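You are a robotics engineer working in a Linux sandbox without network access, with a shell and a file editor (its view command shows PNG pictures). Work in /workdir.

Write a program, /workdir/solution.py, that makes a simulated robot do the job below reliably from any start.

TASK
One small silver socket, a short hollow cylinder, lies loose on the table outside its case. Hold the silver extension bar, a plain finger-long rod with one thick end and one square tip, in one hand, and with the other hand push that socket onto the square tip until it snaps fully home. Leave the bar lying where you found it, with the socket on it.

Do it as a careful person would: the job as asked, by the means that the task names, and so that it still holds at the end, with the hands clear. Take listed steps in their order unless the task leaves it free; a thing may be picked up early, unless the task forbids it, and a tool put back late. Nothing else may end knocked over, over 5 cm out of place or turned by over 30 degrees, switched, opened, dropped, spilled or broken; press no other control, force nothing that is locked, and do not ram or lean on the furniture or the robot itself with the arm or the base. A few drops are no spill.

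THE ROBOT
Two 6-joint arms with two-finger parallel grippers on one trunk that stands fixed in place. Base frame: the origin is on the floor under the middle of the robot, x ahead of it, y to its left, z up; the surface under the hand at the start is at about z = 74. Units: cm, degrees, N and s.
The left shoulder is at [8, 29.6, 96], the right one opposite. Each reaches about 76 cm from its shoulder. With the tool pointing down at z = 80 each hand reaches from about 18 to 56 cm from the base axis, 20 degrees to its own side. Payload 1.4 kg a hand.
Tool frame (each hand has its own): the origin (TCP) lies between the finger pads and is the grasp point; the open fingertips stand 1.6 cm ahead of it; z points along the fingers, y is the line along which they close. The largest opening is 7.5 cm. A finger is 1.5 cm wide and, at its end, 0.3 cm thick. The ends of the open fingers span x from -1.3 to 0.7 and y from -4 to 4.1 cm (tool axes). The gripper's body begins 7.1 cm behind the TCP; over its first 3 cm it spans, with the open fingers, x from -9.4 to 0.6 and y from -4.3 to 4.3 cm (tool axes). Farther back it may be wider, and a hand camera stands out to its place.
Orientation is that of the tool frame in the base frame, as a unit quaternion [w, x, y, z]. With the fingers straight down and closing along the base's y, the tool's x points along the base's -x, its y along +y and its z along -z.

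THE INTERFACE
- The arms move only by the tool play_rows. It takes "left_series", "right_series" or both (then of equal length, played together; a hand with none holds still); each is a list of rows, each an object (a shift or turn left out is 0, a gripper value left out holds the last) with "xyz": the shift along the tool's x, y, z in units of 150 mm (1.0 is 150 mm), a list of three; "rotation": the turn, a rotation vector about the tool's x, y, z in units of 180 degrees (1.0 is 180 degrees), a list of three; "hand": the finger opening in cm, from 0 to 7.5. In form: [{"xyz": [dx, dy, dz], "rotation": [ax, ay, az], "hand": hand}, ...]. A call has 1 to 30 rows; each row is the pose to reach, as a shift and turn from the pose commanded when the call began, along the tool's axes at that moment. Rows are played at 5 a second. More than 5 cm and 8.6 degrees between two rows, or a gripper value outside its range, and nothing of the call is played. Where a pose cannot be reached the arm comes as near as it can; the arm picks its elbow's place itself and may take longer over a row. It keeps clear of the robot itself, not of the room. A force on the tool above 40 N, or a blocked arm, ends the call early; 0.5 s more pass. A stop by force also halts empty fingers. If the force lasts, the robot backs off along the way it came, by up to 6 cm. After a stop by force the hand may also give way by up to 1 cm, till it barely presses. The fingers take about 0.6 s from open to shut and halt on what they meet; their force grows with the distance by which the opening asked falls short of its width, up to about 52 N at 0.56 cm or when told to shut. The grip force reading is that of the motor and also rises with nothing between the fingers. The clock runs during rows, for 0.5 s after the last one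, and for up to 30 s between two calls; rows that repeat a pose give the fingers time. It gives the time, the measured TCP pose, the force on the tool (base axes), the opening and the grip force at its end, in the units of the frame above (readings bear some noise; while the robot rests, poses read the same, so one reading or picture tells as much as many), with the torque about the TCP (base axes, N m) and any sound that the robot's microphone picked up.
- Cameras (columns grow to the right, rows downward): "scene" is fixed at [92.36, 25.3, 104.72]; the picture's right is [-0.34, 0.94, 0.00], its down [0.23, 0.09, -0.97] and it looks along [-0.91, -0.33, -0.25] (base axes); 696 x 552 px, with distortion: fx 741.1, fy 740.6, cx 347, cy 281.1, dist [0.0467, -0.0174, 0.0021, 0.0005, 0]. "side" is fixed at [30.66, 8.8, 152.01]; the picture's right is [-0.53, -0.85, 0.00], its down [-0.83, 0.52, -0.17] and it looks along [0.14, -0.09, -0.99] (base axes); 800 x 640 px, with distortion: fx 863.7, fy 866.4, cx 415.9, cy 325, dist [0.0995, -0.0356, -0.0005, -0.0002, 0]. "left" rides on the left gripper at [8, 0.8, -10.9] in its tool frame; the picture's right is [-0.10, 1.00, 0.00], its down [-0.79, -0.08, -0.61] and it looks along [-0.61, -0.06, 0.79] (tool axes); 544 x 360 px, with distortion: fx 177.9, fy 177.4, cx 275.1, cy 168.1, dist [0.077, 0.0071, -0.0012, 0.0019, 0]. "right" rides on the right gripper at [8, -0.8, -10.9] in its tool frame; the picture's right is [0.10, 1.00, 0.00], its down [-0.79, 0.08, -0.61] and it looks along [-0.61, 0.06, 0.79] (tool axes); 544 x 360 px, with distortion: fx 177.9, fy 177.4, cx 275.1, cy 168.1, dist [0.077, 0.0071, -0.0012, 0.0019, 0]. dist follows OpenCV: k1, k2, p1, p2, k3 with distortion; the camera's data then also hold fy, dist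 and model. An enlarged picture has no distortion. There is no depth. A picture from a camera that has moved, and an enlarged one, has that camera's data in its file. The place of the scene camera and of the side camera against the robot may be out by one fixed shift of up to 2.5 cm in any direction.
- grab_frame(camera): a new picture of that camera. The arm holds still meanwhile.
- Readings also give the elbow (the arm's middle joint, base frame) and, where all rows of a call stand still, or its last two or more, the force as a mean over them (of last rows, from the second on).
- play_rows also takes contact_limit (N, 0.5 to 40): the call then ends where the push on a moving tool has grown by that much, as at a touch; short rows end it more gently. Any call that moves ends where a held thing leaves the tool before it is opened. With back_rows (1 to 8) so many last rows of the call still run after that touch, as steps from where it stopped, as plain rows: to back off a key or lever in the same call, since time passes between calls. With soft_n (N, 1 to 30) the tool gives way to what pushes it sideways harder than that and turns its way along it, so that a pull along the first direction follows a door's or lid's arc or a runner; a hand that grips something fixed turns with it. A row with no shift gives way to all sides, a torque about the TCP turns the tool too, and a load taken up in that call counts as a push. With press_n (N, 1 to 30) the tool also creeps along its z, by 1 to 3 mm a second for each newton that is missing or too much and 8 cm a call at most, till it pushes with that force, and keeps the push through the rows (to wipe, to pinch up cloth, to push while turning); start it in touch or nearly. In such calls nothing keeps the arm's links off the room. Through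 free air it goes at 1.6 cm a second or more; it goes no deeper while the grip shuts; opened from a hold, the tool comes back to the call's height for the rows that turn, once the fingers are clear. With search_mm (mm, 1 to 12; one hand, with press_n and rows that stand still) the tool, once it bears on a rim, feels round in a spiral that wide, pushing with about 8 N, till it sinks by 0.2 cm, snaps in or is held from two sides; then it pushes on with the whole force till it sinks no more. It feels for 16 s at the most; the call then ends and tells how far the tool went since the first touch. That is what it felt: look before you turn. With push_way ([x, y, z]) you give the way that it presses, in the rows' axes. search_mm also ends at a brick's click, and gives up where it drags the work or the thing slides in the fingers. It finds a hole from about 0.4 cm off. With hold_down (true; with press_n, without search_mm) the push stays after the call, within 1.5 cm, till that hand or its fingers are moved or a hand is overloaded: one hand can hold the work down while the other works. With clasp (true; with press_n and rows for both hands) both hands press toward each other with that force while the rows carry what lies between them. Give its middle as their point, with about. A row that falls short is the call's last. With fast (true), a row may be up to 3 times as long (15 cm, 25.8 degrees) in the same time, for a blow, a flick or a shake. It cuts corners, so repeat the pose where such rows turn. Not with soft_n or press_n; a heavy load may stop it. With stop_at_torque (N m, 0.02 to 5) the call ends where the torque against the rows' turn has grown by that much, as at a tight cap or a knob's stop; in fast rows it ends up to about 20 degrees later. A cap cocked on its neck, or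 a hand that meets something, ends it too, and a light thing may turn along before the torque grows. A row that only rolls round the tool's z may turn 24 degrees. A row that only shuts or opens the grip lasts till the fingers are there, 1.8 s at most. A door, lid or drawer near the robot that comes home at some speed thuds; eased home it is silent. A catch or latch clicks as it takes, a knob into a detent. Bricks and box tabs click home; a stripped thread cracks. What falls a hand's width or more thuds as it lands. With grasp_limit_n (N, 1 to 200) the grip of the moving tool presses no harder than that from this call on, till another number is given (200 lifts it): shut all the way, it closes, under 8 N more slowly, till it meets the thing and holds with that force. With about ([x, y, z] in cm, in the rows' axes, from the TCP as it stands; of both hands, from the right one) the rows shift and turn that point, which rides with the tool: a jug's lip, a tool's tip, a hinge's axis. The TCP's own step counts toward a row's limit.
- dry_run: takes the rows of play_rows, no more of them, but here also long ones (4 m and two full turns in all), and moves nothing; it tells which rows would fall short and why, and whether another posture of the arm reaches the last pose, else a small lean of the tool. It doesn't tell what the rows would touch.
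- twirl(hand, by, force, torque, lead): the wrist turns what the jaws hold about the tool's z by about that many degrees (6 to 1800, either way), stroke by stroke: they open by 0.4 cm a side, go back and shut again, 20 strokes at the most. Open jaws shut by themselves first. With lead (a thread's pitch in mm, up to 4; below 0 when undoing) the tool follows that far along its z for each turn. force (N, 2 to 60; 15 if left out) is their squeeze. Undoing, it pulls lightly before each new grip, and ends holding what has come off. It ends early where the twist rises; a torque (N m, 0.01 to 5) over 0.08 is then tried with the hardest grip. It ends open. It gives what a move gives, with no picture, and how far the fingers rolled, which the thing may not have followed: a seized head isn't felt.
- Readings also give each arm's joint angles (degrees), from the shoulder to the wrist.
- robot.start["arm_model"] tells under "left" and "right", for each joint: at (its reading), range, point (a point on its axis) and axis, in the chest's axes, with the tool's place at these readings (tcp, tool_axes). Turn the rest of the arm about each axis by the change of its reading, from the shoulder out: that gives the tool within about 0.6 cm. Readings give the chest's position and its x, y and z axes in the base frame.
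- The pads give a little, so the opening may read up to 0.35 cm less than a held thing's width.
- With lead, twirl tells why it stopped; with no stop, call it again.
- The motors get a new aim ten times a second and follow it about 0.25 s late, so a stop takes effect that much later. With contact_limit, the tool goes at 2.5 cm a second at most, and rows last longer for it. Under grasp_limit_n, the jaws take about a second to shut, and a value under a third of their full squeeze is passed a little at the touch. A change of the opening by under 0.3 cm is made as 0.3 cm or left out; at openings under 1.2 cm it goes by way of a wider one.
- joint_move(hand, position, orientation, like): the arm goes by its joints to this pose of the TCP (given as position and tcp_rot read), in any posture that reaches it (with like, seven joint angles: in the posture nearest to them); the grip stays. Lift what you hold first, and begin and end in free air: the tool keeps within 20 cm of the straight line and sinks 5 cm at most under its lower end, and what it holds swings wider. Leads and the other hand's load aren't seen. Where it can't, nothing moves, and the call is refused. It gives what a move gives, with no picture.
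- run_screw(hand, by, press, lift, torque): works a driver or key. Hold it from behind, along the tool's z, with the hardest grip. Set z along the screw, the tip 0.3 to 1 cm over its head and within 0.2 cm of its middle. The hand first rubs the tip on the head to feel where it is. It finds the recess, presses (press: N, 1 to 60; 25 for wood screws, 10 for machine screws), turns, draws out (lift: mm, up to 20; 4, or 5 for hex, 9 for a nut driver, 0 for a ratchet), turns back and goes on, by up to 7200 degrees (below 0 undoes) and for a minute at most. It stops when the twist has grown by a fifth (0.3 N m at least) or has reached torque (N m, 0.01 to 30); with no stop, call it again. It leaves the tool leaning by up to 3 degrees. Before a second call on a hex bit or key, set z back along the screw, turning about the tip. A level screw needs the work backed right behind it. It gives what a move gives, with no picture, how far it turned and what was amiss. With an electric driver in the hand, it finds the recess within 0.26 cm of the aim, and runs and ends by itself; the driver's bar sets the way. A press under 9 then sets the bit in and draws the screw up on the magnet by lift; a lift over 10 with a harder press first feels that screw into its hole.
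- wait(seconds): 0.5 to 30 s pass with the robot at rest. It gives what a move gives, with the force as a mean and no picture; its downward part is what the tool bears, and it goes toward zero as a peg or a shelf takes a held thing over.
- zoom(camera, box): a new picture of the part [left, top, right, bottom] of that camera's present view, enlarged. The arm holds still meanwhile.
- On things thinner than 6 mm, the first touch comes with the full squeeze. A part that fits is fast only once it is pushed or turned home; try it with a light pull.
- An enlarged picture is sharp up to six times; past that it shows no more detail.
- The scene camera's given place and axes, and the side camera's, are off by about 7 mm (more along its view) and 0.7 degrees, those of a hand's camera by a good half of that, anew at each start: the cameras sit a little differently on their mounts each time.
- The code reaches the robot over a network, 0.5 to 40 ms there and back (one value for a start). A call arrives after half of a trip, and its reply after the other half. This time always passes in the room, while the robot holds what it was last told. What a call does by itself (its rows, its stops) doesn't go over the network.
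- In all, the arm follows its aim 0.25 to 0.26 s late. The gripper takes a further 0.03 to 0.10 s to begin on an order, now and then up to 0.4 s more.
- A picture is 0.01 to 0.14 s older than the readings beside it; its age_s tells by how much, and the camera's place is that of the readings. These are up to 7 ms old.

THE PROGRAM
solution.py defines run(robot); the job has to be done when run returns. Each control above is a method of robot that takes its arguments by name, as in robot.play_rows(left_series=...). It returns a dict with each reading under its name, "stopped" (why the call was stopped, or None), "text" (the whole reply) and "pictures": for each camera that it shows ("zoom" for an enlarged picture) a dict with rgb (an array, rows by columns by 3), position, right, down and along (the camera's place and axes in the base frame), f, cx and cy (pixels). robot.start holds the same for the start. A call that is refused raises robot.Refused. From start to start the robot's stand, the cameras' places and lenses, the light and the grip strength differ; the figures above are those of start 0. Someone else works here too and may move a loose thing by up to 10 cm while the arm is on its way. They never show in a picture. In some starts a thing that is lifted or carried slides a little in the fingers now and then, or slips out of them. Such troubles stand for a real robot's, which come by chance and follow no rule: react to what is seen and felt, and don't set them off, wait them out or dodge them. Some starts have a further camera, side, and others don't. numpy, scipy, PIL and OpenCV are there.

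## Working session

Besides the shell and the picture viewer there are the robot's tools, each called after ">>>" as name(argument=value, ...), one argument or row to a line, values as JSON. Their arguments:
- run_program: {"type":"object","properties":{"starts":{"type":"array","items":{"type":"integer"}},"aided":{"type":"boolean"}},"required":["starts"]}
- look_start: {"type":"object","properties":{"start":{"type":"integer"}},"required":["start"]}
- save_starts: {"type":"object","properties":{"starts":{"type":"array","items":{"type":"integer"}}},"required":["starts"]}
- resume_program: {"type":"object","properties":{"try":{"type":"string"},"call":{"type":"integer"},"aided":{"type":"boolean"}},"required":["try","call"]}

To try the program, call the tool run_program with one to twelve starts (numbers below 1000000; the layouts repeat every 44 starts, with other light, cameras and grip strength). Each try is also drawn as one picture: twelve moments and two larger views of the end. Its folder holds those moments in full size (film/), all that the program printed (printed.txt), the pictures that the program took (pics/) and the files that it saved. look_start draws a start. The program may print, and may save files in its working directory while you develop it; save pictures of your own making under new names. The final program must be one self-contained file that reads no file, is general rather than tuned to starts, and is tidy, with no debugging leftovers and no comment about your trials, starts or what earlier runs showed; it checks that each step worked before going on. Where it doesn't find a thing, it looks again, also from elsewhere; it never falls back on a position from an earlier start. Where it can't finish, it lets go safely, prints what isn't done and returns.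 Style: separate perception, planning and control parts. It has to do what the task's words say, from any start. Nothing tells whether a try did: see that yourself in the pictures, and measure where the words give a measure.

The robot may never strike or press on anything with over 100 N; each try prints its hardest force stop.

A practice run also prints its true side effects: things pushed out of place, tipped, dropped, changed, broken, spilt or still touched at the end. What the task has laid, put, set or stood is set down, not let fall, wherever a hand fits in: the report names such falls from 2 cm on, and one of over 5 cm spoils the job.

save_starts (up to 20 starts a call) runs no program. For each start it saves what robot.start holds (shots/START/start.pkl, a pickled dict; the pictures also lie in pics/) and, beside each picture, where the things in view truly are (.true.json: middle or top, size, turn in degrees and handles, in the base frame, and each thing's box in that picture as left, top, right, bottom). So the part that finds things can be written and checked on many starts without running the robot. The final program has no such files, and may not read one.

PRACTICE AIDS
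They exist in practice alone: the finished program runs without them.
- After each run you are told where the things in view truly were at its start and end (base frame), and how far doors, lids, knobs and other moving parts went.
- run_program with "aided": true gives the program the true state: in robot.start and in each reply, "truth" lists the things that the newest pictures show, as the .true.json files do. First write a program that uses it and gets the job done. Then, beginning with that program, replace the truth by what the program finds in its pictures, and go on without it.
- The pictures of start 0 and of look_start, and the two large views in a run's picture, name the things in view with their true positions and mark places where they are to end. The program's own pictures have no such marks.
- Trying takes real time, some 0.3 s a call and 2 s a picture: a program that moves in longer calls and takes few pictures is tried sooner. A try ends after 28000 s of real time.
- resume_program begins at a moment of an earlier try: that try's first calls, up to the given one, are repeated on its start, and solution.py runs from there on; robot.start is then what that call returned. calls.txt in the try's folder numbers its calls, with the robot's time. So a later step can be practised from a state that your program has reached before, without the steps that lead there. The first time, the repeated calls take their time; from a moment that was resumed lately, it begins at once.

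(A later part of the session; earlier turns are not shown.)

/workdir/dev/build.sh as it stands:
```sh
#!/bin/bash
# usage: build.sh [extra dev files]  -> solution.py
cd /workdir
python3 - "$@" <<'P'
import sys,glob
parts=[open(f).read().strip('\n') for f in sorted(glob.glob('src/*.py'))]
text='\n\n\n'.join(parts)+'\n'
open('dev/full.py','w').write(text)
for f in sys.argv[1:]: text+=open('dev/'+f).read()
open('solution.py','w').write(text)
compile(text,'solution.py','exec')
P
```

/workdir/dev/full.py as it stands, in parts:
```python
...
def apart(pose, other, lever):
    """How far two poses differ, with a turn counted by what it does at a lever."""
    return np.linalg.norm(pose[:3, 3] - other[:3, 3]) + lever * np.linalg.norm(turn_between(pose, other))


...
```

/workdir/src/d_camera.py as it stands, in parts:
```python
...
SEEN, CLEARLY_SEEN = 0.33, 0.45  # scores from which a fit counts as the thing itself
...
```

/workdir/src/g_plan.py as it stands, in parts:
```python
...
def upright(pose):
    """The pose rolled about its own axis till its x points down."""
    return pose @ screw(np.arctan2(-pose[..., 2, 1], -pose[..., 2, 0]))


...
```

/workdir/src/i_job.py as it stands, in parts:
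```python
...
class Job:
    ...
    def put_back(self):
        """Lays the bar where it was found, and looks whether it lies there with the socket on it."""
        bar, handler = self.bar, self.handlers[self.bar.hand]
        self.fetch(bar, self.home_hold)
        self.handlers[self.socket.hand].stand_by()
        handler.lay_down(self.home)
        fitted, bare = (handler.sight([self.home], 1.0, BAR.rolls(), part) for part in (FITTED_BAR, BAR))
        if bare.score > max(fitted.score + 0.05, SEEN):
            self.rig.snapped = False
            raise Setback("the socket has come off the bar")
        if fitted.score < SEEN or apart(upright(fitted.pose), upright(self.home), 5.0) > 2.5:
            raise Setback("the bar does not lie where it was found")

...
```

```bash
cd /workdir && python3 - <<'P'
p='src/i_job.py'
s=open(p).read()
s=s.replace("if bare.score > max(fitted.score + 0.05, SEEN):","if bare.score > max(fitted.score + 0.12, CLEARLY_SEEN):")
s=s.replace("if fitted.score < SEEN or apart(upright(fitted.pose), upright(self.home), 5.0) > 2.5:","if fitted.score < SEEN - 0.05 or apart(upright(fitted.pose), upright(self.home), 5.0) > 2.5:")
open(p,'w').write(s)
P
cat dev/hooks.py | head -120; cat dev/mkfaults.py | head -120
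```

```text
# ---- development hooks
import pickle, time, sys, builtins
np.set_printoptions(precision=2, suppress=True, linewidth=200)
LOG = []
def log(*a):
    LOG.append(' '.join(str(x) for x in a)); open('log.txt', 'a').write(LOG[-1] + '\n')
class Proxy:
    def __init__(s, robot, calls=0):
        s._r = robot; s.calls = calls; s.start = robot.start; s.Refused = robot.Refused; s.truth = {}; s.clock = 0; s.trace = []
    def __getattr__(s, name):
        f = getattr(s._r, name)
        def call(**kw):
            r = f(**kw); s.calls += 1; s.clock = r.get('clock', s.clock)
            for t in r.get('truth') or []:
                if t['name'] in ('extension bar', '10 mm socket'): s.truth[t['name']] = t
            if name == 'zoom' and r.get('truth'):
                tt = [(t['name'][:3], t.get('centre'), t.get('yaw'), t.get('tilt')) for t in r['truth'] if t['name'] in ('extension bar', '10 mm socket')]
                if tt: log(f'  truth #{s.calls} t={s.clock}', tt)
            ex = [l for l in r['text'].split('\n') if l and not l.startswith(('left_', 'right_', 'clock', 'chest', 'right joints allow', 'left joints allow'))]
            if name != 'zoom':
                s.trace.append((s.calls, {k: v for k, v in r.items() if k not in ('pictures', 'truth', 'text')}))
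                if ex or r['stopped']: log(f'#{s.calls} t={s.clock}', r['stopped'], [e[:200] for e in ex])
            return r
        return call
PX = [None]
_fit_shape = fit_shape
_Picture_init = Picture.__init__
def _pinit(self, data): _Picture_init(self, data); self.call = PX[0].calls if PX[0] else 0
Picture.__init__ = _pinit
def resumed(robot, path):
    import re
    PX[0] = Proxy(robot, int(re.search(r'state_(\d+)', path).group(1))); st = Unpick(open('/workdir/runs/' + path, 'rb')).load(); JOB[0] = st[0]; return st
def fit_shape(picture, shape, expected, covariance, pivot=0.0, hides=None, rolls=(0.0,), horizon=False):
    t = time.process_time(); fit, roll = _fit_shape(picture, shape, expected, covariance, pivot, hides, rolls, horizon)
    if not hasattr(picture, 'fits'): picture.fits = []
    picture.fits.append((shape, fit, hides))
    im = cv2.resize(cv2.cvtColor(picture.rgb, cv2.COLOR_RGB2BGR), None, fx=1.5, fy=1.5, interpolation=cv2.INTER_CUBIC)
    best = {}
    for sh, f, h in picture.fits:
        k = getattr(sh, 'name', 'fingers')
        if k not in best or f.score > best[k][1].score: best[k] = (sh, f, h)
    for i, (sh, f, h) in enumerate(best.values()):
        e = Search(picture, sh, f.pose, np.eye(6), 0, h, False).edges(f.pose)
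        for p in picture.pixels(transform(f.pose, e.points)):
            if np.abs(p).max() < 5000: cv2.circle(im, tuple(int(v) for v in ((p + .5) * 1.5 - .5) * 4), 4, (0, 255, 0) if i == 0 else (0, 0, 255), -1, cv2.LINE_AA, 2)
    cv2.putText(im, ' '.join(f'{f.score:.2f}' for _, f, _ in picture.fits), (5, 530), 0, .9, (255, 0, 255), 2)
    cv2.imwrite(f'o{picture.call:03d}.jpg', im)
    d = steps_from(expected @ screw(roll), pivot, fit.pose)
    log(f'  fit #{picture.call} {getattr(shape, "name", "fingers")} {fit.score:.2f} roll {np.degrees(roll):.0f} d {d[:3]} {np.degrees(d[3:]).round(1)}')
    return fit, roll
_spots = glinting_spots
def glinting_spots(picture, eye, part, *a, **k):
    S = _spots(picture, eye, part, *a, **k); log(f'  spots #{PX[0].calls} {part.name}', [p[:2].tolist() for p in S]); return S
def brief(pair):
    m = pair.misfit(); return f'{m[:3]} {np.degrees(m[3:]).round(1)}'
_look = Pair.look
def look(self, *a, **k):
    before = brief(self)
    try: _look(self, *a, **k)
    finally: log(f' look #{PX[0].calls} {before} -> {brief(self)}')
Pair.look = look
class Pick(pickle.Pickler):
    def persistent_id(s, o):
        if isinstance(o, Proxy): return 'robot'
        for n in ('BAR', 'SOCKET', 'FITTED_BAR'):
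            if o is globals()[n]: return n
        if isinstance(o, type) and globals().get(o.__name__) is o: return o.__name__
class Unpick(pickle.Unpickler):
    def persistent_load(s, n): return PX[0] if n == 'robot' else globals()[n]
def checkpoint(name, *state):
    try: Pick(open(f'state_{PX[0].calls}_{name}.pkl', 'wb')).dump(state)
    except Exception as e: log('no checkpoint', repr(e))
JOB = [None]
_job_init = Job.__init__
def _ji(self, robot): _job_init(self, robot); JOB[0] = self
Job.__init__ = _ji
def traced(cls, name):
    f = getattr(cls, name)
    def g(self, *a, **k):
        log(f'{name} #{PX[0].calls} t={PX[0].clock}', getattr(self, 'hand', '')); checkpoint(name, JOB[0], self, *a)
        r = f(self, *a, **k)
        if name == 'check_hold' and self.thing.held is not None:
            d = steps_from(hold_pose(self.thing.part), 0, unrolled(self.thing.held)); log('  held', self.hand, d[:3], np.degrees(d[3:]).round(1), 'roll', round(np.degrees(roll_in_hand(self.thing.held))), self.thing.hold and HOLDS.index(self.thing.hold))
        return r
    setattr(cls, name, g)
for _c, _ns in ((Handler, 'take check_hold lay_down'), (Joiner, 'meet engage press_home'), (Job, 'take_stock put_back')):
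    for _n in _ns.split(): traced(_c, _n)
def print(*a): log('PRINT', f'#{PX[0].calls}', *a); builtins.print(*[str(x)[:90] for x in a])
_run = run
def run(robot):
    PX[0] = Proxy(robot)
    try: _run(PX[0])
    finally:
        pickle.dump(PX[0].trace, open('trace.pkl', 'wb')); log('end', PX[0].calls, PX[0].clock, 'cpu', round(time.process_time()))
CUR = [None]
_pressing_init = Pressing.__init__
def _pi(self, rig, pair): _pressing_init(self, rig, pair); CUR[0] = (self, pair); self.fresh = False; log('  pressing from', brief(pair))
Pressing.__init__ = _pi
_paths = Pressing.paths
def _pp(self, *legs): self.fresh = True; self.legs = legs; return _paths(self, *legs)
Pressing.paths = _pp
_play = Rig.play
def _pl(self, *a, **k):
    _play(self, *a, **k)
    if CUR[0] and CUR[0][0].fresh:
        pr, pair = CUR[0]; pr.fresh = False
        log(f'  press #{PX[0].calls} F {pr.last[:3]} trim {pr.trim[3:6]} -> {brief(pair)}')
Rig.play = _pl
import sys,pickle
F=eval(sys.argv[1]); out={}
for s,f in F.items():
    d=pickle.load(open(f'/workdir/shots/{s}/start.pkl','rb')); out[tuple(d['right_position'])+tuple(d['left_position'])]=f
assert len(out)==len(F)
open('/workdir/dev/faults_now.py','w').write(open('/workdir/dev/faults.py').read().replace('FAULT_LIST',repr(out)))
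```

```bash
cd /workdir && dev/build.sh && wc solution.py && cp solution.py /tmp/clean_v1.py
```

```text
 1365  7931 69071 solution.py
```

>>> run_program(
  starts=[100,101,102,103,104,105,106,107,108,109,110,111],
)

```text
start 100: the program ran to its end; ended at 205 s after 138 calls; force stops 0; side effects: none; picture: runs/034_start100/film.png
truly, at the start (base frame, cm): extension bar middle [48.0, 1.2, 74.7], turned 0.0 degrees; 10 mm socket middle [44.7, -5.0, 74.8], turned -90.0 degrees; 2.1 mm hex key middle [54.8, -19.6, 74.4], turned -170.0 degrees; 3 mm hex key middle [56.7, -15.9, 75.7], turned -74.0 degrees; 2.5 mm hex key middle [56.7, -16.5, 75.7], turned -74.0 degrees; 2.2 mm hex key middle [56.6, -17.0, 75.7], turned -74.0 degrees; 2 mm hex key middle [56.7, -17.2, 75.7], turned -74.0 degrees; 1.5 mm hex key middle [56.8, -17.6, 75.7], turned -74.0 degrees; 1.3 mm hex key middle [56.8, -17.9, 75.7], turned -74.0 degrees; multimeter dial middle [58.6, 31.0, 77.9], turned to -60.0 degrees (shut -60.0, open 60.0); hex key holder middle [58.0, -15.3, 74.9], turned -74.0 degrees; 4 mm hex key middle [55.8, -19.0, 74.2], turned 8.0 degrees; 4.5 mm hex key middle [57.7, -16.6, 75.2], turned -74.0 degrees; 5 mm hex key middle [57.8, -15.9, 75.2], turned -74.0 degrees; 6 mm hex key middle [57.8, -15.0, 75.2], turned -74.0 degrees; 3.5 mm hex key middle [57.8, -17.8, 75.2], turned -74.0 degrees
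truly, at the end (base frame, cm): extension bar middle [48.6, 0.8, 74.8], turned 0.0 degrees; wall switch toggle middle [47.3, -36.4, 75.6], turned to -26.0 degrees (shut -26.0, open 26.0); wall switch middle [48.7, -37.1, 75.6], turned -98.0 degrees; red test probe middle [49.1, -38.8, 77.3], turned 155.0 degrees; red test lead middle [52.0, -38.7, 76.5]; black test lead middle [51.4, -38.3, 74.7]; 2.1 mm hex key middle [54.8, -19.6, 74.4], turned -170.0 degrees; multimeter dial middle [58.6, 31.0, 77.9], turned to -60.0 degrees (shut -60.0, open 60.0); spare lead with a bare end middle [55.6, -36.9, 76.7]; 4 mm hex key middle [55.8, -19.0, 74.2], turned 8.0 degrees; 1.3 mm hex key middle [56.8, -17.9, 75.7], turned -74.0 degrees; 1.5 mm hex key middle [56.8, -17.6, 75.7], turned -74.0 degrees; 2 mm hex key middle [56.7, -17.2, 75.7], turned -74.0 degrees; 2.2 mm hex key middle [56.6, -17.0, 75.7], turned -74.0 degrees; 2.5 mm hex key middle [56.7, -16.5, 75.7], turned -74.0 degrees; 3 mm hex key middle [56.7, -15.9, 75.7], turned -74.0 degrees
truly, parts that move: multimeter dial turns from -60 (shut) to 60 (open) degrees: -60 at the start, -60 to -60 on the way, -60 at the end; wall switch toggle turns from -26 (shut) to 26 (open) degrees: -26 at the start, -26 to -26 on the way, -26 at the end
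The socket is on the bar, and the bar lies where it was found.

start 101: the program ran to its end; ended at 185 s after 130 calls; force stops 0; side effects: none; picture: runs/034_start101/film.png
truly, at the start (base frame, cm): extension bar middle [53.0, 6.2, 74.7], turned 0.0 degrees; 10 mm socket middle [49.7, 0.0, 74.8], turned -90.0 degrees; 2.1 mm hex key middle [59.8, -14.6, 74.4], turned -170.0 degrees; wall switch middle [53.7, -32.1, 75.6], turned -98.0 degrees; red test probe middle [54.1, -33.8, 77.3], turned 155.0 degrees; 2.2 mm hex key middle [61.6, -12.0, 75.7], turned -74.0 degrees; 2 mm hex key middle [61.7, -12.2, 75.7], turned -74.0 degrees; 1.5 mm hex key middle [61.8, -12.6, 75.7], turned -74.0 degrees; 1.3 mm hex key middle [61.8, -12.9, 75.7], turned -74.0 degrees; 2.5 mm hex key middle [61.7, -11.5, 75.7], turned -74.0 degrees; 3 mm hex key middle [61.7, -10.9, 75.7], turned -74.0 degrees; 4 mm hex key middle [60.8, -14.0, 74.2], turned 8.0 degrees; hex key holder middle [63.0, -10.3, 74.9], turned -74.0 degrees; 3.5 mm hex key middle [62.8, -12.8, 75.2], turned -74.0 degrees; 4.5 mm hex key middle [62.7, -11.6, 75.2], turned -74.0 degrees; red test lead middle [57.0, -33.7, 76.5]
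truly, at the end (base frame, cm): extension bar middle [53.1, 6.1, 74.8], turned 0.0 degrees; wall switch toggle middle [52.3, -31.4, 75.6], turned to -26.0 degrees (shut -26.0, open 26.0); red test probe middle [54.1, -33.8, 77.3], turned 155.0 degrees; wall switch middle [53.7, -32.1, 75.6], turned -98.0 degrees; red test lead middle [57.0, -33.7, 76.5]; black test lead middle [56.4, -33.3, 74.7]; red lead plug middle [55.6, -37.2, 74.4], turned 146.0 degrees; spare lead with a bare end middle [60.6, -31.9, 76.7]; 2.1 mm hex key middle [59.8, -14.6, 74.4], turned -170.0 degrees; black lead plug middle [61.9, -31.1, 74.4], turned 80.0 degrees; multimeter dial middle [63.6, 36.0, 77.9], turned to -60.0 degrees (shut -60.0, open 60.0); 4 mm hex key middle [60.8, -14.0, 74.2], turned 8.0 degrees; 10 mm socket middle [53.1, 2.2, 74.9], turned 175.0 degrees; black test probe middle [64.6, -30.2, 74.7], turned 71.0 degrees; 1.3 mm hex key middle [61.8, -12.9, 75.7], turned -74.0 degrees; 1.5 mm hex key middle [61.8, -12.6, 75.7], turned -74.0 degrees
truly, parts that move: wall switch toggle turns from -26 (shut) to 26 (open) degrees: -26 at the start, -26 to -26 on the way, -26 at the end; multimeter dial turns from -60 (shut) to 60 (open) degrees: -60 at the start, -60 to -60 on the way, -60 at the end; socket case lid turns from 0 (shut) to 165 (open) degrees: -0 at the start, -0 to -0 on the way, -0 at the end
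The socket is on the bar, and the bar lies where it was found.

start 102: the program ran to its end; ended at 417 s after 272 calls; force stops 0; side effects: none; picture: runs/034_start102/film.png
truly, at the start (base frame, cm): extension bar middle [53.0, -3.8, 74.7], turned 0.0 degrees; 10 mm socket middle [49.7, -10.0, 74.8], turned -90.0 degrees; multimeter dial middle [63.6, 26.0, 77.9], turned to -60.0 degrees (shut -60.0, open 60.0); 2.1 mm hex key middle [59.8, -24.6, 74.4], turned -170.0 degrees; 3 mm hex key middle [61.7, -20.9, 75.7], turned -74.0 degrees; 2.5 mm hex key middle [61.7, -21.5, 75.7], turned -74.0 degrees; 2.2 mm hex key middle [61.6, -22.0, 75.7], turned -74.0 degrees; 2 mm hex key middle [61.7, -22.2, 75.7], turned -74.0 degrees; 1.5 mm hex key middle [61.8, -22.6, 75.7], turned -74.0 degrees; 1.3 mm hex key middle [61.8, -22.9, 75.7], turned -74.0 degrees; 4 mm hex key middle [60.8, -24.0, 74.2], turned 8.0 degrees; hex key holder middle [63.0, -20.3, 74.9], turned -74.0 degrees; multimeter middle [65.0, 26.0, 75.7], turned -90.0 degrees; 6 mm hex key middle [62.8, -20.0, 75.2], turned -74.0 degrees; 4.5 mm hex key middle [62.7, -21.6, 75.2], turned -74.0 degrees; 5 mm hex key middle [62.8, -20.9, 75.2], turned -74.0 degrees
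truly, at the end (base frame, cm): extension bar middle [53.5, -3.7, 74.8], turned 0.0 degrees; wall switch toggle middle [52.3, -41.4, 75.6], turned to -26.0 degrees (shut -26.0, open 26.0); wall switch middle [53.7, -42.1, 75.6], turned -98.0 degrees; 2.1 mm hex key middle [59.8, -24.6, 74.4], turned -170.0 degrees; red test probe middle [54.1, -43.8, 77.3], turned 155.0 degrees; 10 mm socket middle [53.5, -7.6, 74.8], turned -178.0 degrees; 4 mm hex key middle [60.8, -24.0, 74.2], turned 8.0 degrees; multimeter dial middle [63.6, 26.0, 77.9], turned to -60.0 degrees (shut -60.0, open 60.0); 1.3 mm hex key middle [61.8, -22.9, 75.7], turned -74.0 degrees; 2 mm hex key middle [61.7, -22.2, 75.7], turned -74.0 degrees; 1.5 mm hex key middle [61.8, -22.6, 75.7], turned -74.0 degrees; 2.2 mm hex key middle [61.6, -22.0, 75.7], turned -74.0 degrees; 2.5 mm hex key middle [61.7, -21.5, 75.7], turned -74.0 degrees; red test lead middle [57.0, -43.7, 76.5]; 3 mm hex key middle [61.7, -20.9, 75.7], turned -74.0 degrees; black test lead middle [56.4, -43.3, 74.7]
truly, parts that move: multimeter dial turns from -60 (shut) to 60 (open) degrees: -60 at the start, -60 to -60 on the way, -60 at the end; wall switch toggle turns from -26 (shut) to 26 (open) degrees: -26 at the start, -26 to -26 on the way, -26 at the end; socket case lid turns from 0 (shut) to 165 (open) degrees: -0 at the start, -0 to -0 on the way, -0 at the end
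Setback: stopped in row 8 (left hand): the held thing left the tool
Setback: stopped in row 6 (left hand): the held thing left the tool
The socket is on the bar, and the bar lies where it was found.

start 103: the program ran to its end; ended at 204 s after 143 calls; force stops 0; side effects: none; picture: runs/034_start103/film.png
truly, at the start (base frame, cm): extension bar middle [53.0, 1.3, 74.7], turned 0.0 degrees; 10 mm socket middle [49.7, -5.0, 74.8], turned -90.0 degrees; multimeter dial middle [63.6, 31.0, 77.9], turned to -60.0 degrees (shut -60.0, open 60.0); multimeter middle [65.0, 31.0, 75.7], turned -90.0 degrees; 2.1 mm hex key middle [59.8, -19.6, 74.4], turned -170.0 degrees; nine-volt battery middle [65.0, 45.0, 76.4], turned -76.0 degrees; 3 mm hex key middle [61.7, -15.9, 75.7], turned -74.0 degrees; 2.5 mm hex key middle [61.7, -16.5, 75.7], turned -74.0 degrees; 2.2 mm hex key middle [61.7, -16.9, 75.7], turned -74.0 degrees; 2 mm hex key middle [61.7, -17.2, 75.7], turned -74.0 degrees; 1.5 mm hex key middle [61.8, -17.6, 75.7], turned -74.0 degrees; 1.3 mm hex key middle [61.8, -17.9, 75.7], turned -74.0 degrees
truly, at the end (base frame, cm): extension bar middle [53.8, 1.1, 74.8], turned 0.0 degrees; wall switch toggle middle [52.3, -36.4, 75.6], turned to -26.0 degrees (shut -26.0, open 26.0); wall switch middle [53.7, -37.1, 75.6], turned -98.0 degrees; red test probe middle [54.1, -38.7, 77.3], turned 155.0 degrees; red test lead middle [57.0, -38.6, 76.5]; black test lead middle [56.4, -38.3, 74.7]; 2.1 mm hex key middle [59.8, -19.6, 74.4], turned -170.0 degrees; red lead plug middle [55.6, -42.2, 74.4], turned 146.0 degrees; spare lead with a bare end middle [60.6, -36.9, 76.7]; multimeter dial middle [63.6, 31.0, 77.9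], turned to -60.0 degrees (shut -60.0, open 60.0); 4 mm hex key middle [60.8, -19.0, 74.2], turned 8.0 degrees; 1.3 mm hex key middle [61.8, -17.9, 75.7], turned -74.0 degrees; 1.5 mm hex key middle [61.8, -17.6, 75.7], turned -74.0 degrees; 2 mm hex key middle [61.7, -17.2, 75.7], turned -74.0 degrees; 2.2 mm hex key middle [61.7, -16.9, 75.7], turned -74.0 degrees; 2.5 mm hex key middle [61.7, -16.5, 75.7], turned -74.0 degrees
truly, parts that move: multimeter dial turns from -60 (shut) to 60 (open) degrees: -60 at the start, -60 to -60 on the way, -60 at the end; wall switch toggle turns from -26 (shut) to 26 (open) degrees: -26 at the start, -26 to -26 on the way, -26 at the end; socket case lid turns from 0 (shut) to 165 (open) degrees: -0 at the start, -0 to -0 on the way, -0 at the end
The socket is on the bar, and the bar lies where it was found.

start 104: the program ran to its end; ended at 175 s after 123 calls; force stops 0; side effects: none; picture: runs/034_start104/film.png
truly, at the start (base frame, cm): extension bar middle [48.0, 1.2, 74.7], turned 0.0 degrees; 10 mm socket middle [44.7, -5.0, 74.8], turned -90.0 degrees; multimeter dial middle [58.6, 31.0, 77.9], turned to -60.0 degrees (shut -60.0, open 60.0); 3 mm hex key middle [56.7, -15.9, 75.7], turned -74.0 degrees; 2.5 mm hex key middle [56.7, -16.5, 75.7], turned -74.0 degrees; 2.2 mm hex key middle [56.6, -17.0, 75.7], turned -74.0 degrees; 2 mm hex key middle [56.7, -17.2, 75.7], turned -74.0 degrees; 1.5 mm hex key middle [56.8, -17.6, 75.7], turned -74.0 degrees; 1.3 mm hex key middle [56.8, -17.9, 75.7], turned -74.0 degrees; hex key holder middle [58.0, -15.3, 74.9], turned -74.0 degrees; 6 mm hex key middle [57.8, -15.0, 75.2], turned -74.0 degrees; 5 mm hex key middle [57.8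, -15.9, 75.2], turned -74.0 degrees; 4 mm hex key middle [55.8, -19.0, 74.2], turned 8.0 degrees; 4.5 mm hex key middle [57.7, -16.6, 75.2], turned -74.0 degrees; multimeter middle [60.0, 31.0, 75.7], turned -90.0 degrees; 3.5 mm hex key middle [57.8, -17.8, 75.2], turned -74.0 degrees
truly, at the end (base frame, cm): extension bar middle [48.5, 1.3, 74.8], turned 0.0 degrees; wall switch toggle middle [47.3, -36.4, 75.6], turned to -26.0 degrees (shut -26.0, open 26.0); wall switch middle [48.7, -37.1, 75.6], turned -98.0 degrees; red test probe middle [49.1, -38.8, 77.3], turned 155.0 degrees; red test lead middle [52.0, -38.7, 76.5]; black test lead middle [51.4, -38.3, 74.7]; 2.1 mm hex key middle [54.8, -19.6, 74.4], turned -170.0 degrees; spare lead with a bare end middle [55.6, -36.9, 76.7]; multimeter dial middle [58.6, 31.0, 77.9], turned to -60.0 degrees (shut -60.0, open 60.0); 4 mm hex key middle [55.8, -19.0, 74.2], turned 8.0 degrees; 1.3 mm hex key middle [56.8, -17.9, 75.7], turned -74.0 degrees; 1.5 mm hex key middle [56.8, -17.6, 75.7], turned -74.0 degrees; 2 mm hex key middle [56.7, -17.2, 75.7], turned -74.0 degrees; 2.2 mm hex key middle [56.6, -17.0, 75.7], turned -74.0 degrees; 2.5 mm hex key middle [56.7, -16.5, 75.7], turned -74.0 degrees; 3 mm hex key middle [56.7, -15.9, 75.7], turned -74.0 degrees
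truly, parts that move: multimeter dial turns from -60 (shut) to 60 (open) degrees: -60 at the start, -60 to -60 on the way, -60 at the end; wall switch toggle turns from -26 (shut) to 26 (open) degrees: -26 at the start, -26 to -26 on the way, -26 at the end; socket case lid turns from 0 (shut) to 165 (open) degrees: -0 at the start, -0 to -0 on the way, -0 at the end
The socket is on the bar, and the bar lies where it was found.

start 105: the program crashed; ended at 131 s after 104 calls; force stops 0; side effects: extension bar was pushed out of place; extension bar is still touched; socket is still touched; picture: runs/034_start105/film.png
truly, at the start (base frame, cm): extension bar middle [53.0, 6.3, 74.7], turned 0.0 degrees; 10 mm socket middle [49.7, 0.0, 74.8], turned -90.0 degrees; 2.2 mm hex key middle [61.7, -11.9, 75.7], turned -74.0 degrees; 2.5 mm hex key middle [61.7, -11.5, 75.7], turned -74.0 degrees; 3 mm hex key middle [61.7, -10.9, 75.7], turned -74.0 degrees; 4 mm hex key middle [60.8, -14.0, 74.2], turned 8.0 degrees; wall switch middle [53.7, -32.1, 75.6], turned -98.0 degrees; hex key holder middle [63.0, -10.3, 74.9], turned -74.0 degrees; 4.5 mm hex key middle [62.7, -11.6, 75.2], turned -74.0 degrees; 3.5 mm hex key middle [62.8, -12.8, 75.2], turned -74.0 degrees; 5 mm hex key middle [62.8, -10.9, 75.2], turned -74.0 degrees; 6 mm hex key middle [62.8, -10.0, 75.2], turned -74.0 degrees; red test probe middle [54.1, -33.7, 77.3], turned 155.0 degrees; red test lead middle [57.0, -33.6, 76.5]; black test lead middle [56.4, -33.3, 74.7]; spare lead with a bare end middle [60.6, -31.9, 76.7]
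truly, at the end (base frame, cm): extension bar middle [37.8, 12.8, 79.1], turned 37.0 degrees; 10 mm socket middle [41.6, 5.7, 79.4], turned 33.0 degrees; 3 mm hex key middle [61.7, -10.9, 75.7], turned -74.0 degrees; 2.5 mm hex key middle [61.7, -11.5, 75.7], turned -74.0 degrees; 6 mm hex key middle [62.8, -10.0, 75.2], turned -74.0 degrees; 2.2 mm hex key middle [61.7, -11.9, 75.7], turned -74.0 degrees; 5 mm hex key middle [62.8, -10.9, 75.2], turned -74.0 degrees; hex key holder middle [63.0, -10.3, 74.9], turned -74.0 degrees; 4.5 mm hex key middle [62.7, -11.6, 75.2], turned -74.0 degrees; 3.5 mm hex key middle [62.8, -12.8, 75.2], turned -74.0 degrees; multimeter dial middle [63.6, 36.0, 77.9], turned to -60.0 degrees (shut -60.0, open 60.0); multimeter middle [65.0, 36.0, 75.7], turned -90.0 degrees; socket case lid middle [74.1, -9.9, 76.2], turned to -0.0 degrees (shut 0.0, open 165.0); socket case middle [75.3, -10.1, 74.6], turned 2.0 degrees; socket case catch middle [73.4, -14.3, 74.9], turned to -0.0 degrees (shut 0.0, open 25.0); wall switch middle [53.7, -32.1, 75.6], turned -98.0 degrees
truly, parts that move: socket case lid turns from 0 (shut) to 165 (open) degrees: -0 at the start, -0 to -0 on the way, -0 at the end; wall switch toggle turns from -26 (shut) to 26 (open) degrees: -26 at the start, -26 to -26 on the way, -26 at the end; multimeter dial turns from -60 (shut) to 60 (open) degrees: -60 at the start, -60 to -60 on the way, -60 at the end; socket case catch turns from 0 (shut) to 25 (open) degrees: -0 at the start, -0 to -0 on the way, -0 at the end
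Traceback (most recent call last):
  File "solution.py", line 1358, in run
    done = persist([job.work], Job.TRIES)
  File "solution.py", line 1349, in persist
    step()
    ~~~~^^
  File "solution.py", line 1339, in work
    self.join()
    ~~~~~~~~~^^
  File "solution.py", line 1288, in join
    joiner.line_up()
    ~~~~~~~~~~~~~~^^
  File "solution.py", line 1211, in line_up
    self.pair.look()
    ~~~~~~~~~~~~~~^^
  File "solution.py", line 663, in look
    across = {i: self.sight(pictures[i, 1 - i], readings, i, 1 - i, rolls[i]) for i in viewers}
                 ~~~~~~~~~~^^^^^^^^^^^^^^^^^^^^^^^^^^^^^^^^^^^^^^^^^^^^^^^^^^
  File "solution.py", line 628, in sight
    fit, roll = fit_shape(picture, thing.part, expected, prior, pivot, hides, rolls)
                ~~~~~~~~~^^^^^^^^^^^^^^^^^^^^^^^^^^^^^^^^^^^^^^^^^^^^^^^^^^^^^^^^^^^
  File "solution.py", line 389, in fit_shape
    rough += [(search.merit(search.edges(pose), pose[None], 1.5)[0], roll, search, pose) for pose in search.scan()]
               ~~~~~~~~~~~~^^^^^^^^^^^^^^^^^^^^^^^^^^^^^^^^^^^^^
  File "solution.py", line 324, in merit
    return self.picture.scores(edges, poses, blur) - 0.004 * ((steps @ self.prior) * steps).sum(1)
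           ~~~~~~~~~~~~~~~~~~~^^^^^^^^^^^^^^^^^^^^
  File "solution.py", line 304, in scores
    return self.strength(pixels, normals, blur) @ edges.weights / max(edges.weights.sum(), 25.0)
           ~~~~~~~~~~~~~^^^^^^^^^^^^^^^^^^^^^^^
  File "solution.py", line 297, in strength
    places = pixels.reshape(-1, *pixels.shape[-2:]).astype(np.float32)
             ~~~~~~~~~~~~~~^^^^^^^^^^^^^^^^^^^^^^^^
ValueError: cannot reshape array of size 0 into shape (0,2)

start 106: the program ran to its end; ended at 188 s after 127 calls; force stops 0; side effects: none; picture: runs/034_start106/film.png
truly, at the start (base frame, cm): extension bar middle [53.0, -3.8, 74.7], turned 0.0 degrees; 10 mm socket middle [49.7, -10.0, 74.8], turned -90.0 degrees; 2.1 mm hex key middle [59.8, -24.6, 74.4], turned -170.0 degrees; 3 mm hex key middle [61.7, -20.9, 75.7], turned -74.0 degrees; 2.5 mm hex key middle [61.7, -21.5, 75.7], turned -74.0 degrees; 2.2 mm hex key middle [61.6, -22.0, 75.7], turned -74.0 degrees; 2 mm hex key middle [61.7, -22.2, 75.7], turned -74.0 degrees; 1.5 mm hex key middle [61.8, -22.6, 75.7], turned -74.0 degrees; 1.3 mm hex key middle [61.8, -22.9, 75.7], turned -74.0 degrees; hex key holder middle [63.0, -20.3, 74.9], turned -74.0 degrees; 4 mm hex key middle [60.8, -24.0, 74.2], turned 8.0 degrees; 6 mm hex key middle [62.8, -20.0, 75.2], turned -74.0 degrees; 5 mm hex key middle [62.8, -20.9, 75.2], turned -74.0 degrees; 4.5 mm hex key middle [62.7, -21.6, 75.2], turned -74.0 degrees; 3.5 mm hex key middle [62.8, -22.8, 75.2], turned -74.0 degrees; multimeter dial middle [63.6, 26.0, 77.9], turned to -60.0 degrees (shut -60.0, open 60.0)
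truly, at the end (base frame, cm): extension bar middle [53.5, -3.8, 74.8], turned 0.0 degrees; wall switch toggle middle [52.3, -41.4, 75.6], turned to -26.0 degrees (shut -26.0, open 26.0); wall switch middle [53.7, -42.1, 75.6], turned -98.0 degrees; 2.1 mm hex key middle [59.8, -24.6, 74.4], turned -170.0 degrees; red test probe middle [54.1, -43.8, 77.3], turned 155.0 degrees; 10 mm socket middle [53.5, -7.7, 74.8], turned 1.0 degrees; 4 mm hex key middle [60.8, -24.0, 74.2], turned 8.0 degrees; 1.3 mm hex key middle [61.8, -22.9, 75.7], turned -74.0 degrees; 2 mm hex key middle [61.7, -22.2, 75.7], turned -74.0 degrees; 1.5 mm hex key middle [61.8, -22.6, 75.7], turned -74.0 degrees; 2.2 mm hex key middle [61.6, -22.0, 75.7], turned -74.0 degrees; multimeter dial middle [63.6, 26.0, 77.9], turned to -60.0 degrees (shut -60.0, open 60.0); 2.5 mm hex key middle [61.7, -21.5, 75.7], turned -74.0 degrees; red test lead middle [57.0, -43.7, 76.5]; 3 mm hex key middle [61.7, -20.9, 75.7], turned -74.0 degrees; black test lead middle [56.4, -43.3, 74.7]
truly, parts that move: multimeter dial turns from -60 (shut) to 60 (open) degrees: -60 at the start, -60 to -60 on the way, -60 at the end; wall switch toggle turns from -26 (shut) to 26 (open) degrees: -26 at the start, -26 to -26 on the way, -26 at the end; socket case lid turns from 0 (shut) to 165 (open) degrees: -0 at the start, -0 to -0 on the way, -0 at the end
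The socket is on the bar, and the bar lies where it was found.

start 107: the program ran to its end; ended at 206 s after 137 calls; force stops 0; side effects: none; picture: runs/034_start107/film.png
truly, at the start (base frame, cm): extension bar middle [53.0, 1.2, 74.7], turned 0.0 degrees; 10 mm socket middle [49.7, -5.0, 74.8], turned -90.0 degrees; 2.1 mm hex key middle [59.8, -19.6, 74.4], turned -170.0 degrees; 3 mm hex key middle [61.7, -15.9, 75.7], turned -74.0 degrees; multimeter middle [65.0, 31.0, 75.7], turned -90.0 degrees; 2.5 mm hex key middle [61.7, -16.5, 75.7], turned -74.0 degrees; 2.2 mm hex key middle [61.6, -17.0, 75.7], turned -74.0 degrees; 2 mm hex key middle [61.7, -17.2, 75.7], turned -74.0 degrees; 1.5 mm hex key middle [61.8, -17.6, 75.7], turned -74.0 degrees; 1.3 mm hex key middle [61.8, -17.9, 75.7], turned -74.0 degrees
truly, at the end (base frame, cm): extension bar middle [53.4, 1.4, 74.8], turned 0.0 degrees; wall switch toggle middle [52.3, -36.4, 75.6], turned to -26.0 degrees (shut -26.0, open 26.0); wall switch middle [53.7, -37.1, 75.6], turned -98.0 degrees; red test probe middle [54.1, -38.8, 77.3], turned 155.0 degrees; red test lead middle [57.0, -38.7, 76.5]; black test lead middle [56.4, -38.3, 74.7]; 2.1 mm hex key middle [59.8, -19.6, 74.4], turned -170.0 degrees; red lead plug middle [55.6, -42.2, 74.4], turned 146.0 degrees; spare lead with a bare end middle [60.6, -36.9, 76.7]; multimeter dial middle [63.6, 31.0, 77.9], turned to -60.0 degrees (shut -60.0, open 60.0); 4 mm hex key middle [60.8, -19.0, 74.2], turned 8.0 degrees; 1.3 mm hex key middle [61.8, -17.9, 75.7], turned -74.0 degrees; 1.5 mm hex key middle [61.8, -17.6, 75.7], turned -74.0 degrees; 2 mm hex key middle [61.7, -17.2, 75.7], turned -74.0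 degrees; 2.2 mm hex key middle [61.6, -17.0, 75.7], turned -74.0 degrees; 2.5 mm hex key middle [61.7, -16.5, 75.7], turned -74.0 degrees
truly, parts that move: wall switch toggle turns from -26 (shut) to 26 (open) degrees: -26 at the start, -26 to -26 on the way, -26 at the end; socket case lid turns from 0 (shut) to 165 (open) degrees: -0 at the start, -0 to -0 on the way, -0 at the end; multimeter dial turns from -60 (shut) to 60 (open) degrees: -60 at the start, -60 to -60 on the way, -60 at the end
The socket is on the bar, and the bar lies where it was found.

start 108: the program ran to its end; ended at 199 s after 132 calls; force stops 0; side effects: none; picture: runs/034_start108/film.png
truly, at the start (base frame, cm): extension bar middle [48.0, 1.2, 74.7], turned 0.0 degrees; 10 mm socket middle [44.7, -5.0, 74.8], turned -90.0 degrees; 2.1 mm hex key middle [54.8, -19.6, 74.4], turned -170.0 degrees; 3 mm hex key middle [56.7, -15.9, 75.7], turned -74.0 degrees; 2.2 mm hex key middle [56.6, -17.0, 75.7], turned -74.0 degrees; 2.5 mm hex key middle [56.7, -16.5, 75.7], turned -74.0 degrees; 2 mm hex key middle [56.7, -17.2, 75.7], turned -74.0 degrees; 1.5 mm hex key middle [56.8, -17.6, 75.7], turned -74.0 degrees; 1.3 mm hex key middle [56.8, -17.9, 75.7], turned -74.0 degrees; 4 mm hex key middle [55.8, -19.0, 74.2], turned 8.0 degrees; hex key holder middle [58.0, -15.3, 74.9], turned -74.0 degrees; 4.5 mm hex key middle [57.7, -16.6, 75.2], turned -74.0 degrees; 5 mm hex key middle [57.8, -15.9, 75.2], turned -74.0 degrees; 6 mm hex key middle [57.8, -15.0, 75.2], turned -74.0 degrees; 3.5 mm hex key middle [57.8, -17.8, 75.2], turned -74.0 degrees; wall switch toggle middle [47.3, -36.4, 75.6], turned to -26.0 degrees (shut -26.0, open 26.0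)
truly, at the end (base frame, cm): extension bar middle [48.2, 1.3, 74.8], turned 3.0 degrees; wall switch toggle middle [47.3, -36.4, 75.6], turned to -26.0 degrees (shut -26.0, open 26.0); wall switch middle [48.7, -37.1, 75.6], turned -98.0 degrees; red test probe middle [49.1, -38.8, 77.3], turned 155.0 degrees; red test lead middle [52.0, -38.7, 76.5]; black test lead middle [51.4, -38.3, 74.7]; 2.1 mm hex key middle [54.8, -19.6, 74.4], turned -170.0 degrees; spare lead with a bare end middle [55.6, -36.9, 76.7]; multimeter dial middle [58.6, 31.0, 77.9], turned to -60.0 degrees (shut -60.0, open 60.0); 4 mm hex key middle [55.8, -19.0, 74.2], turned 8.0 degrees; 1.3 mm hex key middle [56.8, -17.9, 75.7], turned -74.0 degrees; 1.5 mm hex key middle [56.8, -17.6, 75.7], turned -74.0 degrees; 2 mm hex key middle [56.7, -17.2, 75.7], turned -74.0 degrees; 2.2 mm hex key middle [56.6, -17.0, 75.7], turned -74.0 degrees; 2.5 mm hex key middle [56.7, -16.5, 75.7], turned -74.0 degrees; 3 mm hex key middle [56.7, -15.9, 75.7], turned -74.0 degrees
truly, parts that move: wall switch toggle turns from -26 (shut) to 26 (open) degrees: -26 at the start, -26 to -26 on the way, -26 at the end; multimeter dial turns from -60 (shut) to 60 (open) degrees: -60 at the start, -60 to -60 on the way, -60 at the end
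The socket is on the bar, and the bar lies where it was found.

start 109: the program ran to its end; ended at 246 s after 168 calls; force stops 0; side effects: none; picture: runs/034_start109/film.png
truly, at the start (base frame, cm): extension bar middle [53.0, 6.2, 74.7], turned 0.0 degrees; 10 mm socket middle [49.7, 0.0, 74.8], turned -90.0 degrees; multimeter middle [65.0, 36.0, 75.7], turned -90.0 degrees; 3 mm hex key middle [61.7, -10.9, 75.7], turned -74.0 degrees; 6 mm hex key middle [62.8, -10.0, 75.2], turned -74.0 degrees; 2.5 mm hex key middle [61.7, -11.5, 75.7], turned -74.0 degrees; wall switch toggle middle [52.3, -31.4, 75.6], turned to -26.0 degrees (shut -26.0, open 26.0); 2.2 mm hex key middle [61.6, -12.0, 75.7], turned -74.0 degrees; 5 mm hex key middle [62.8, -10.9, 75.2], turned -74.0 degrees; 2 mm hex key middle [61.7, -12.2, 75.7], turned -74.0 degrees; hex key holder middle [63.0, -10.3, 74.9], turned -74.0 degrees; 2.1 mm hex key middle [59.8, -14.6, 74.4], turned -170.0 degrees; 1.5 mm hex key middle [61.8, -12.6, 75.7], turned -74.0 degrees; 4.5 mm hex key middle [62.7, -11.6, 75.2], turned -74.0 degrees; 1.3 mm hex key middle [61.8, -12.9, 75.7], turned -74.0 degrees; wall switch middle [53.7, -32.1, 75.6], turned -98.0 degrees
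truly, at the end (base frame, cm): extension bar middle [53.3, 5.9, 74.8], turned -1.0 degrees; wall switch toggle middle [52.3, -31.4, 75.6], turned to -26.0 degrees (shut -26.0, open 26.0); red test probe middle [54.1, -33.8, 77.3], turned 155.0 degrees; wall switch middle [53.7, -32.1, 75.6], turned -98.0 degrees; red test lead middle [57.0, -33.7, 76.5]; black test lead middle [56.4, -33.3, 74.7]; red lead plug middle [55.6, -37.2, 74.4], turned 146.0 degrees; spare lead with a bare end middle [60.6, -31.9, 76.7]; 2.1 mm hex key middle [59.8, -14.6, 74.4], turned -170.0 degrees; black lead plug middle [61.9, -31.1, 74.4], turned 80.0 degrees; 4 mm hex key middle [60.8, -14.0, 74.2], turned 8.0 degrees; multimeter dial middle [63.6, 36.0, 77.9], turned to -60.0 degrees (shut -60.0, open 60.0); 10 mm socket middle [53.2, 2.0, 74.8], turned 0.0 degrees; 1.3 mm hex key middle [61.8, -12.9, 75.7], turned -74.0 degrees; black test probe middle [64.6, -30.2, 74.7], turned 71.0 degrees; 1.5 mm hex key middle [61.8, -12.6, 75.7], turned -74.0 degrees
truly, parts that move: wall switch toggle turns from -26 (shut) to 26 (open) degrees: -26 at the start, -26 to -26 on the way, -26 at the end; socket case lid turns from 0 (shut) to 165 (open) degrees: -0 at the start, -0 to -0 on the way, -0 at the end; multimeter dial turns from -60 (shut) to 60 (open) degrees: -60 at the start, -60 to -60 on the way, -60 at the end
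Setback: stopped in row 15 (left hand): the held thing left the tool
The socket is on the bar, and the bar lies where it was found.

start 110: the program crashed; ended at 337 s after 255 calls; force stops 0; side effects: extension bar was pushed out of place; extension bar is still touched; socket is still touched; picture: runs/034_start110/film.png
truly, at the start (base frame, cm): extension bar middle [53.0, -3.8, 74.7], turned 0.0 degrees; 10 mm socket middle [49.7, -10.0, 74.8], turned -90.0 degrees; 2.1 mm hex key middle [59.8, -24.6, 74.4], turned -170.0 degrees; 2.2 mm hex key middle [61.6, -22.0, 75.7], turned -74.0 degrees; 2 mm hex key middle [61.7, -22.2, 75.7], turned -74.0 degrees; 2.5 mm hex key middle [61.7, -21.5, 75.7], turned -74.0 degrees; 3 mm hex key middle [61.7, -20.9, 75.7], turned -74.0 degrees; 1.5 mm hex key middle [61.8, -22.6, 75.7], turned -74.0 degrees; 1.3 mm hex key middle [61.8, -22.9, 75.7], turned -74.0 degrees; 4 mm hex key middle [60.8, -24.0, 74.2], turned 8.0 degrees; hex key holder middle [63.0, -20.3, 74.9], turned -74.0 degrees; 4.5 mm hex key middle [62.7, -21.6, 75.2], turned -74.0 degrees; 3.5 mm hex key middle [62.8, -22.8, 75.2], turned -74.0 degrees; 5 mm hex key middle [62.8, -20.9, 75.2], turned -74.0 degrees; 6 mm hex key middle [62.8, -20.0, 75.2], turned -74.0 degrees; wall switch middle [53.7, -42.1, 75.6], turned -98.0 degrees
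truly, at the end (base frame, cm): extension bar middle [36.7, -1.7, 78.7], turned 147.0 degrees; 10 mm socket middle [32.5, -10.2, 76.6], turned -28.0 degrees; 2.1 mm hex key middle [59.8, -24.6, 74.4], turned -170.0 degrees; 3 mm hex key middle [61.7, -20.9, 75.7], turned -74.0 degrees; 2.5 mm hex key middle [61.7, -21.5, 75.7], turned -74.0 degrees; 2.2 mm hex key middle [61.6, -22.0, 75.7], turned -74.0 degrees; 2 mm hex key middle [61.7, -22.2, 75.7], turned -74.0 degrees; 1.5 mm hex key middle [61.8, -22.6, 75.7], turned -74.0 degrees; 1.3 mm hex key middle [61.8, -22.9, 75.7], turned -74.0 degrees; hex key holder middle [63.0, -20.3, 74.9], turned -74.0 degrees; 4 mm hex key middle [60.8, -24.0, 74.2], turned 8.0 degrees; 6 mm hex key middle [62.8, -20.0, 75.2], turned -74.0 degrees; 5 mm hex key middle [62.8, -20.9, 75.2], turned -74.0 degrees; 4.5 mm hex key middle [62.7, -21.6, 75.2], turned -74.0 degrees; 3.5 mm hex key middle [62.8, -22.8, 75.2], turned -74.0 degrees; multimeter middle [65.0, 26.0, 75.7], turned -90.0 degrees
truly, parts that move: wall switch toggle turns from -26 (shut) to 26 (open) degrees: -26 at the start, -26 to -26 on the way, -26 at the end; multimeter dial turns from -60 (shut) to 60 (open) degrees: -60 at the start, -60 to -60 on the way, -60 at the end; socket case lid turns from 0 (shut) to 165 (open) degrees: -0 at the start, -0 to -0 on the way, -0 at the end
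Setback: stopped in row 6 (left hand): the held thing left the tool
Setback: stopped in row 7 (left hand): the held thing left the tool
Setback: the tip did not find the hole
Setback: the tip did not find the hole
Setback: the tip did not find the hole
Traceback (most recent call last):
  File "solution.py", line 1358, in run
    done = persist([job.work], Job.TRIES)
  File "solution.py", line 1349, in persist
    step()
    ~~~~^^
  File "solution.py", line 1339, in work
    self.join()
    ~~~~~~~~~^^
  File "solution.py", line 1288, in join
    joiner.line_up()
    ~~~~~~~~~~~~~~^^
  File "solution.py", line 1211, in line_up
    self.pair.look()
    ~~~~~~~~~~~~~~^^
  File "solution.py", line 663, in look
    across = {i: self.sight(pictures[i, 1 - i], readings, i, 1 - i, rolls[i]) for i in viewers}
                 ~~~~~~~~~~^^^^^^^^^^^^^^^^^^^^^^^^^^^^^^^^^^^^^^^^^^^^^^^^^^
  File "solution.py", line 628, in sight
    fit, roll = fit_shape(picture, thing.part, expected, prior, pivot, hides, rolls)
                ~~~~~~~~~^^^^^^^^^^^^^^^^^^^^^^^^^^^^^^^^^^^^^^^^^^^^^^^^^^^^^^^^^^^
  File "solution.py", line 389, in fit_shape
    rough += [(search.merit(search.edges(pose), pose[None], 1.5)[0], roll, search, pose) for pose in search.scan()]
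               ~~~~~~~~~~~~^^^^^^^^^^^^^^^^^^^^^^^^^^^^^^^^^^^^^
  File "solution.py", line 324, in merit
    return self.picture.scores(edges, poses, blur) - 0.004 * ((steps @ self.prior) * steps).sum(1)
           ~~~~~~~~~~~~~~~~~~~^^^^^^^^^^^^^^^^^^^^
  File "solution.py", line 304, in scores
    return self.strength(pixels, normals, blur) @ edges.weights / max(edges.weights.sum(), 25.0)
           ~~~~~~~~~~~~~^^^^^^^^^^^^^^^^^^^^^^^
  File "solution.py", line 297, in strength
    places = pixels.reshape(-1, *pixels.shape[-2:]).astype(np.float32)
             ~~~~~~~~~~~~~~^^^^^^^^^^^^^^^^^^^^^^^^
ValueError: cannot reshape array of size 0 into shape (0,2)

start 111: the program ran to its end; ended at 193 s after 130 calls; force stops 0; side effects: none; picture: runs/034_start111/film.png
truly, at the start (base frame, cm): extension bar middle [53.0, 1.2, 74.7], turned 0.0 degrees; 10 mm socket middle [49.7, -5.0, 74.8], turned -90.0 degrees; 3 mm hex key middle [61.7, -15.9, 75.7], turned -74.0 degrees; 2.2 mm hex key middle [61.6, -17.0, 75.7], turned -74.0 degrees; 2.5 mm hex key middle [61.7, -16.5, 75.7], turned -74.0 degrees; 4 mm hex key middle [60.8, -19.0, 74.2], turned 8.0 degrees; hex key holder middle [63.0, -15.3, 74.9], turned -74.0 degrees; 4.5 mm hex key middle [62.7, -16.6, 75.2], turned -74.0 degrees; 5 mm hex key middle [62.8, -15.9, 75.2], turned -74.0 degrees; 6 mm hex key middle [62.8, -15.0, 75.2], turned -74.0 degrees; wall switch middle [53.7, -37.1, 75.6], turned -98.0 degrees; red test probe middle [54.1, -38.8, 77.3], turned 155.0 degrees; red test lead middle [57.0, -38.7, 76.5]; black test lead middle [56.4, -38.3, 74.7]; spare lead with a bare end middle [60.6, -36.9, 76.7]; black lead plug middle [61.9, -36.1, 74.4], turned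 80.0 degrees
truly, at the end (base frame, cm): extension bar middle [53.1, 1.3, 74.8], turned 0.0 degrees; wall switch toggle middle [52.3, -36.4, 75.6], turned to -26.0 degrees (shut -26.0, open 26.0); wall switch middle [53.7, -37.1, 75.6], turned -98.0 degrees; red test probe middle [54.1, -38.8, 77.3], turned 155.0 degrees; red test lead middle [57.0, -38.7, 76.5]; black test lead middle [56.4, -38.3, 74.7]; 2.1 mm hex key middle [59.8, -19.6, 74.4], turned -170.0 degrees; spare lead with a bare end middle [60.6, -36.9, 76.7]; multimeter dial middle [63.6, 31.0, 77.9], turned to -60.0 degrees (shut -60.0, open 60.0); 4 mm hex key middle [60.8, -19.0, 74.2], turned 8.0 degrees; 2.2 mm hex key middle [61.6, -17.0, 75.7], turned -74.0 degrees; 2.5 mm hex key middle [61.7, -16.5, 75.7], turned -74.0 degrees; 3 mm hex key middle [61.7, -15.9, 75.7], turned -74.0 degrees; 10 mm socket middle [53.1, -2.6, 74.8], turned 1.0 degrees; black lead plug middle [61.9, -36.1, 74.4], turned 80.0 degrees; 3.5 mm hex key middle [62.8, -17.8, 75.2], turned -74.0 degrees
truly, parts that move: socket case lid turns from 0 (shut) to 165 (open) degrees: -0 at the start, -0 to -0 on the way, -0 at the end; multimeter dial turns from -60 (shut) to 60 (open) degrees: -60 at the start, -60 to -60 on the way, -60 at the end; wall switch toggle turns from -26 (shut) to 26 (open) degrees: -26 at the start, -26 to -26 on the way, -26 at the end; socket case catch turns from 0 (shut) to 25 (open) degrees: -0 at the start, -0 to -0 on the way, -0 at the end
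The socket is on the bar, and the bar lies where it was found.
```

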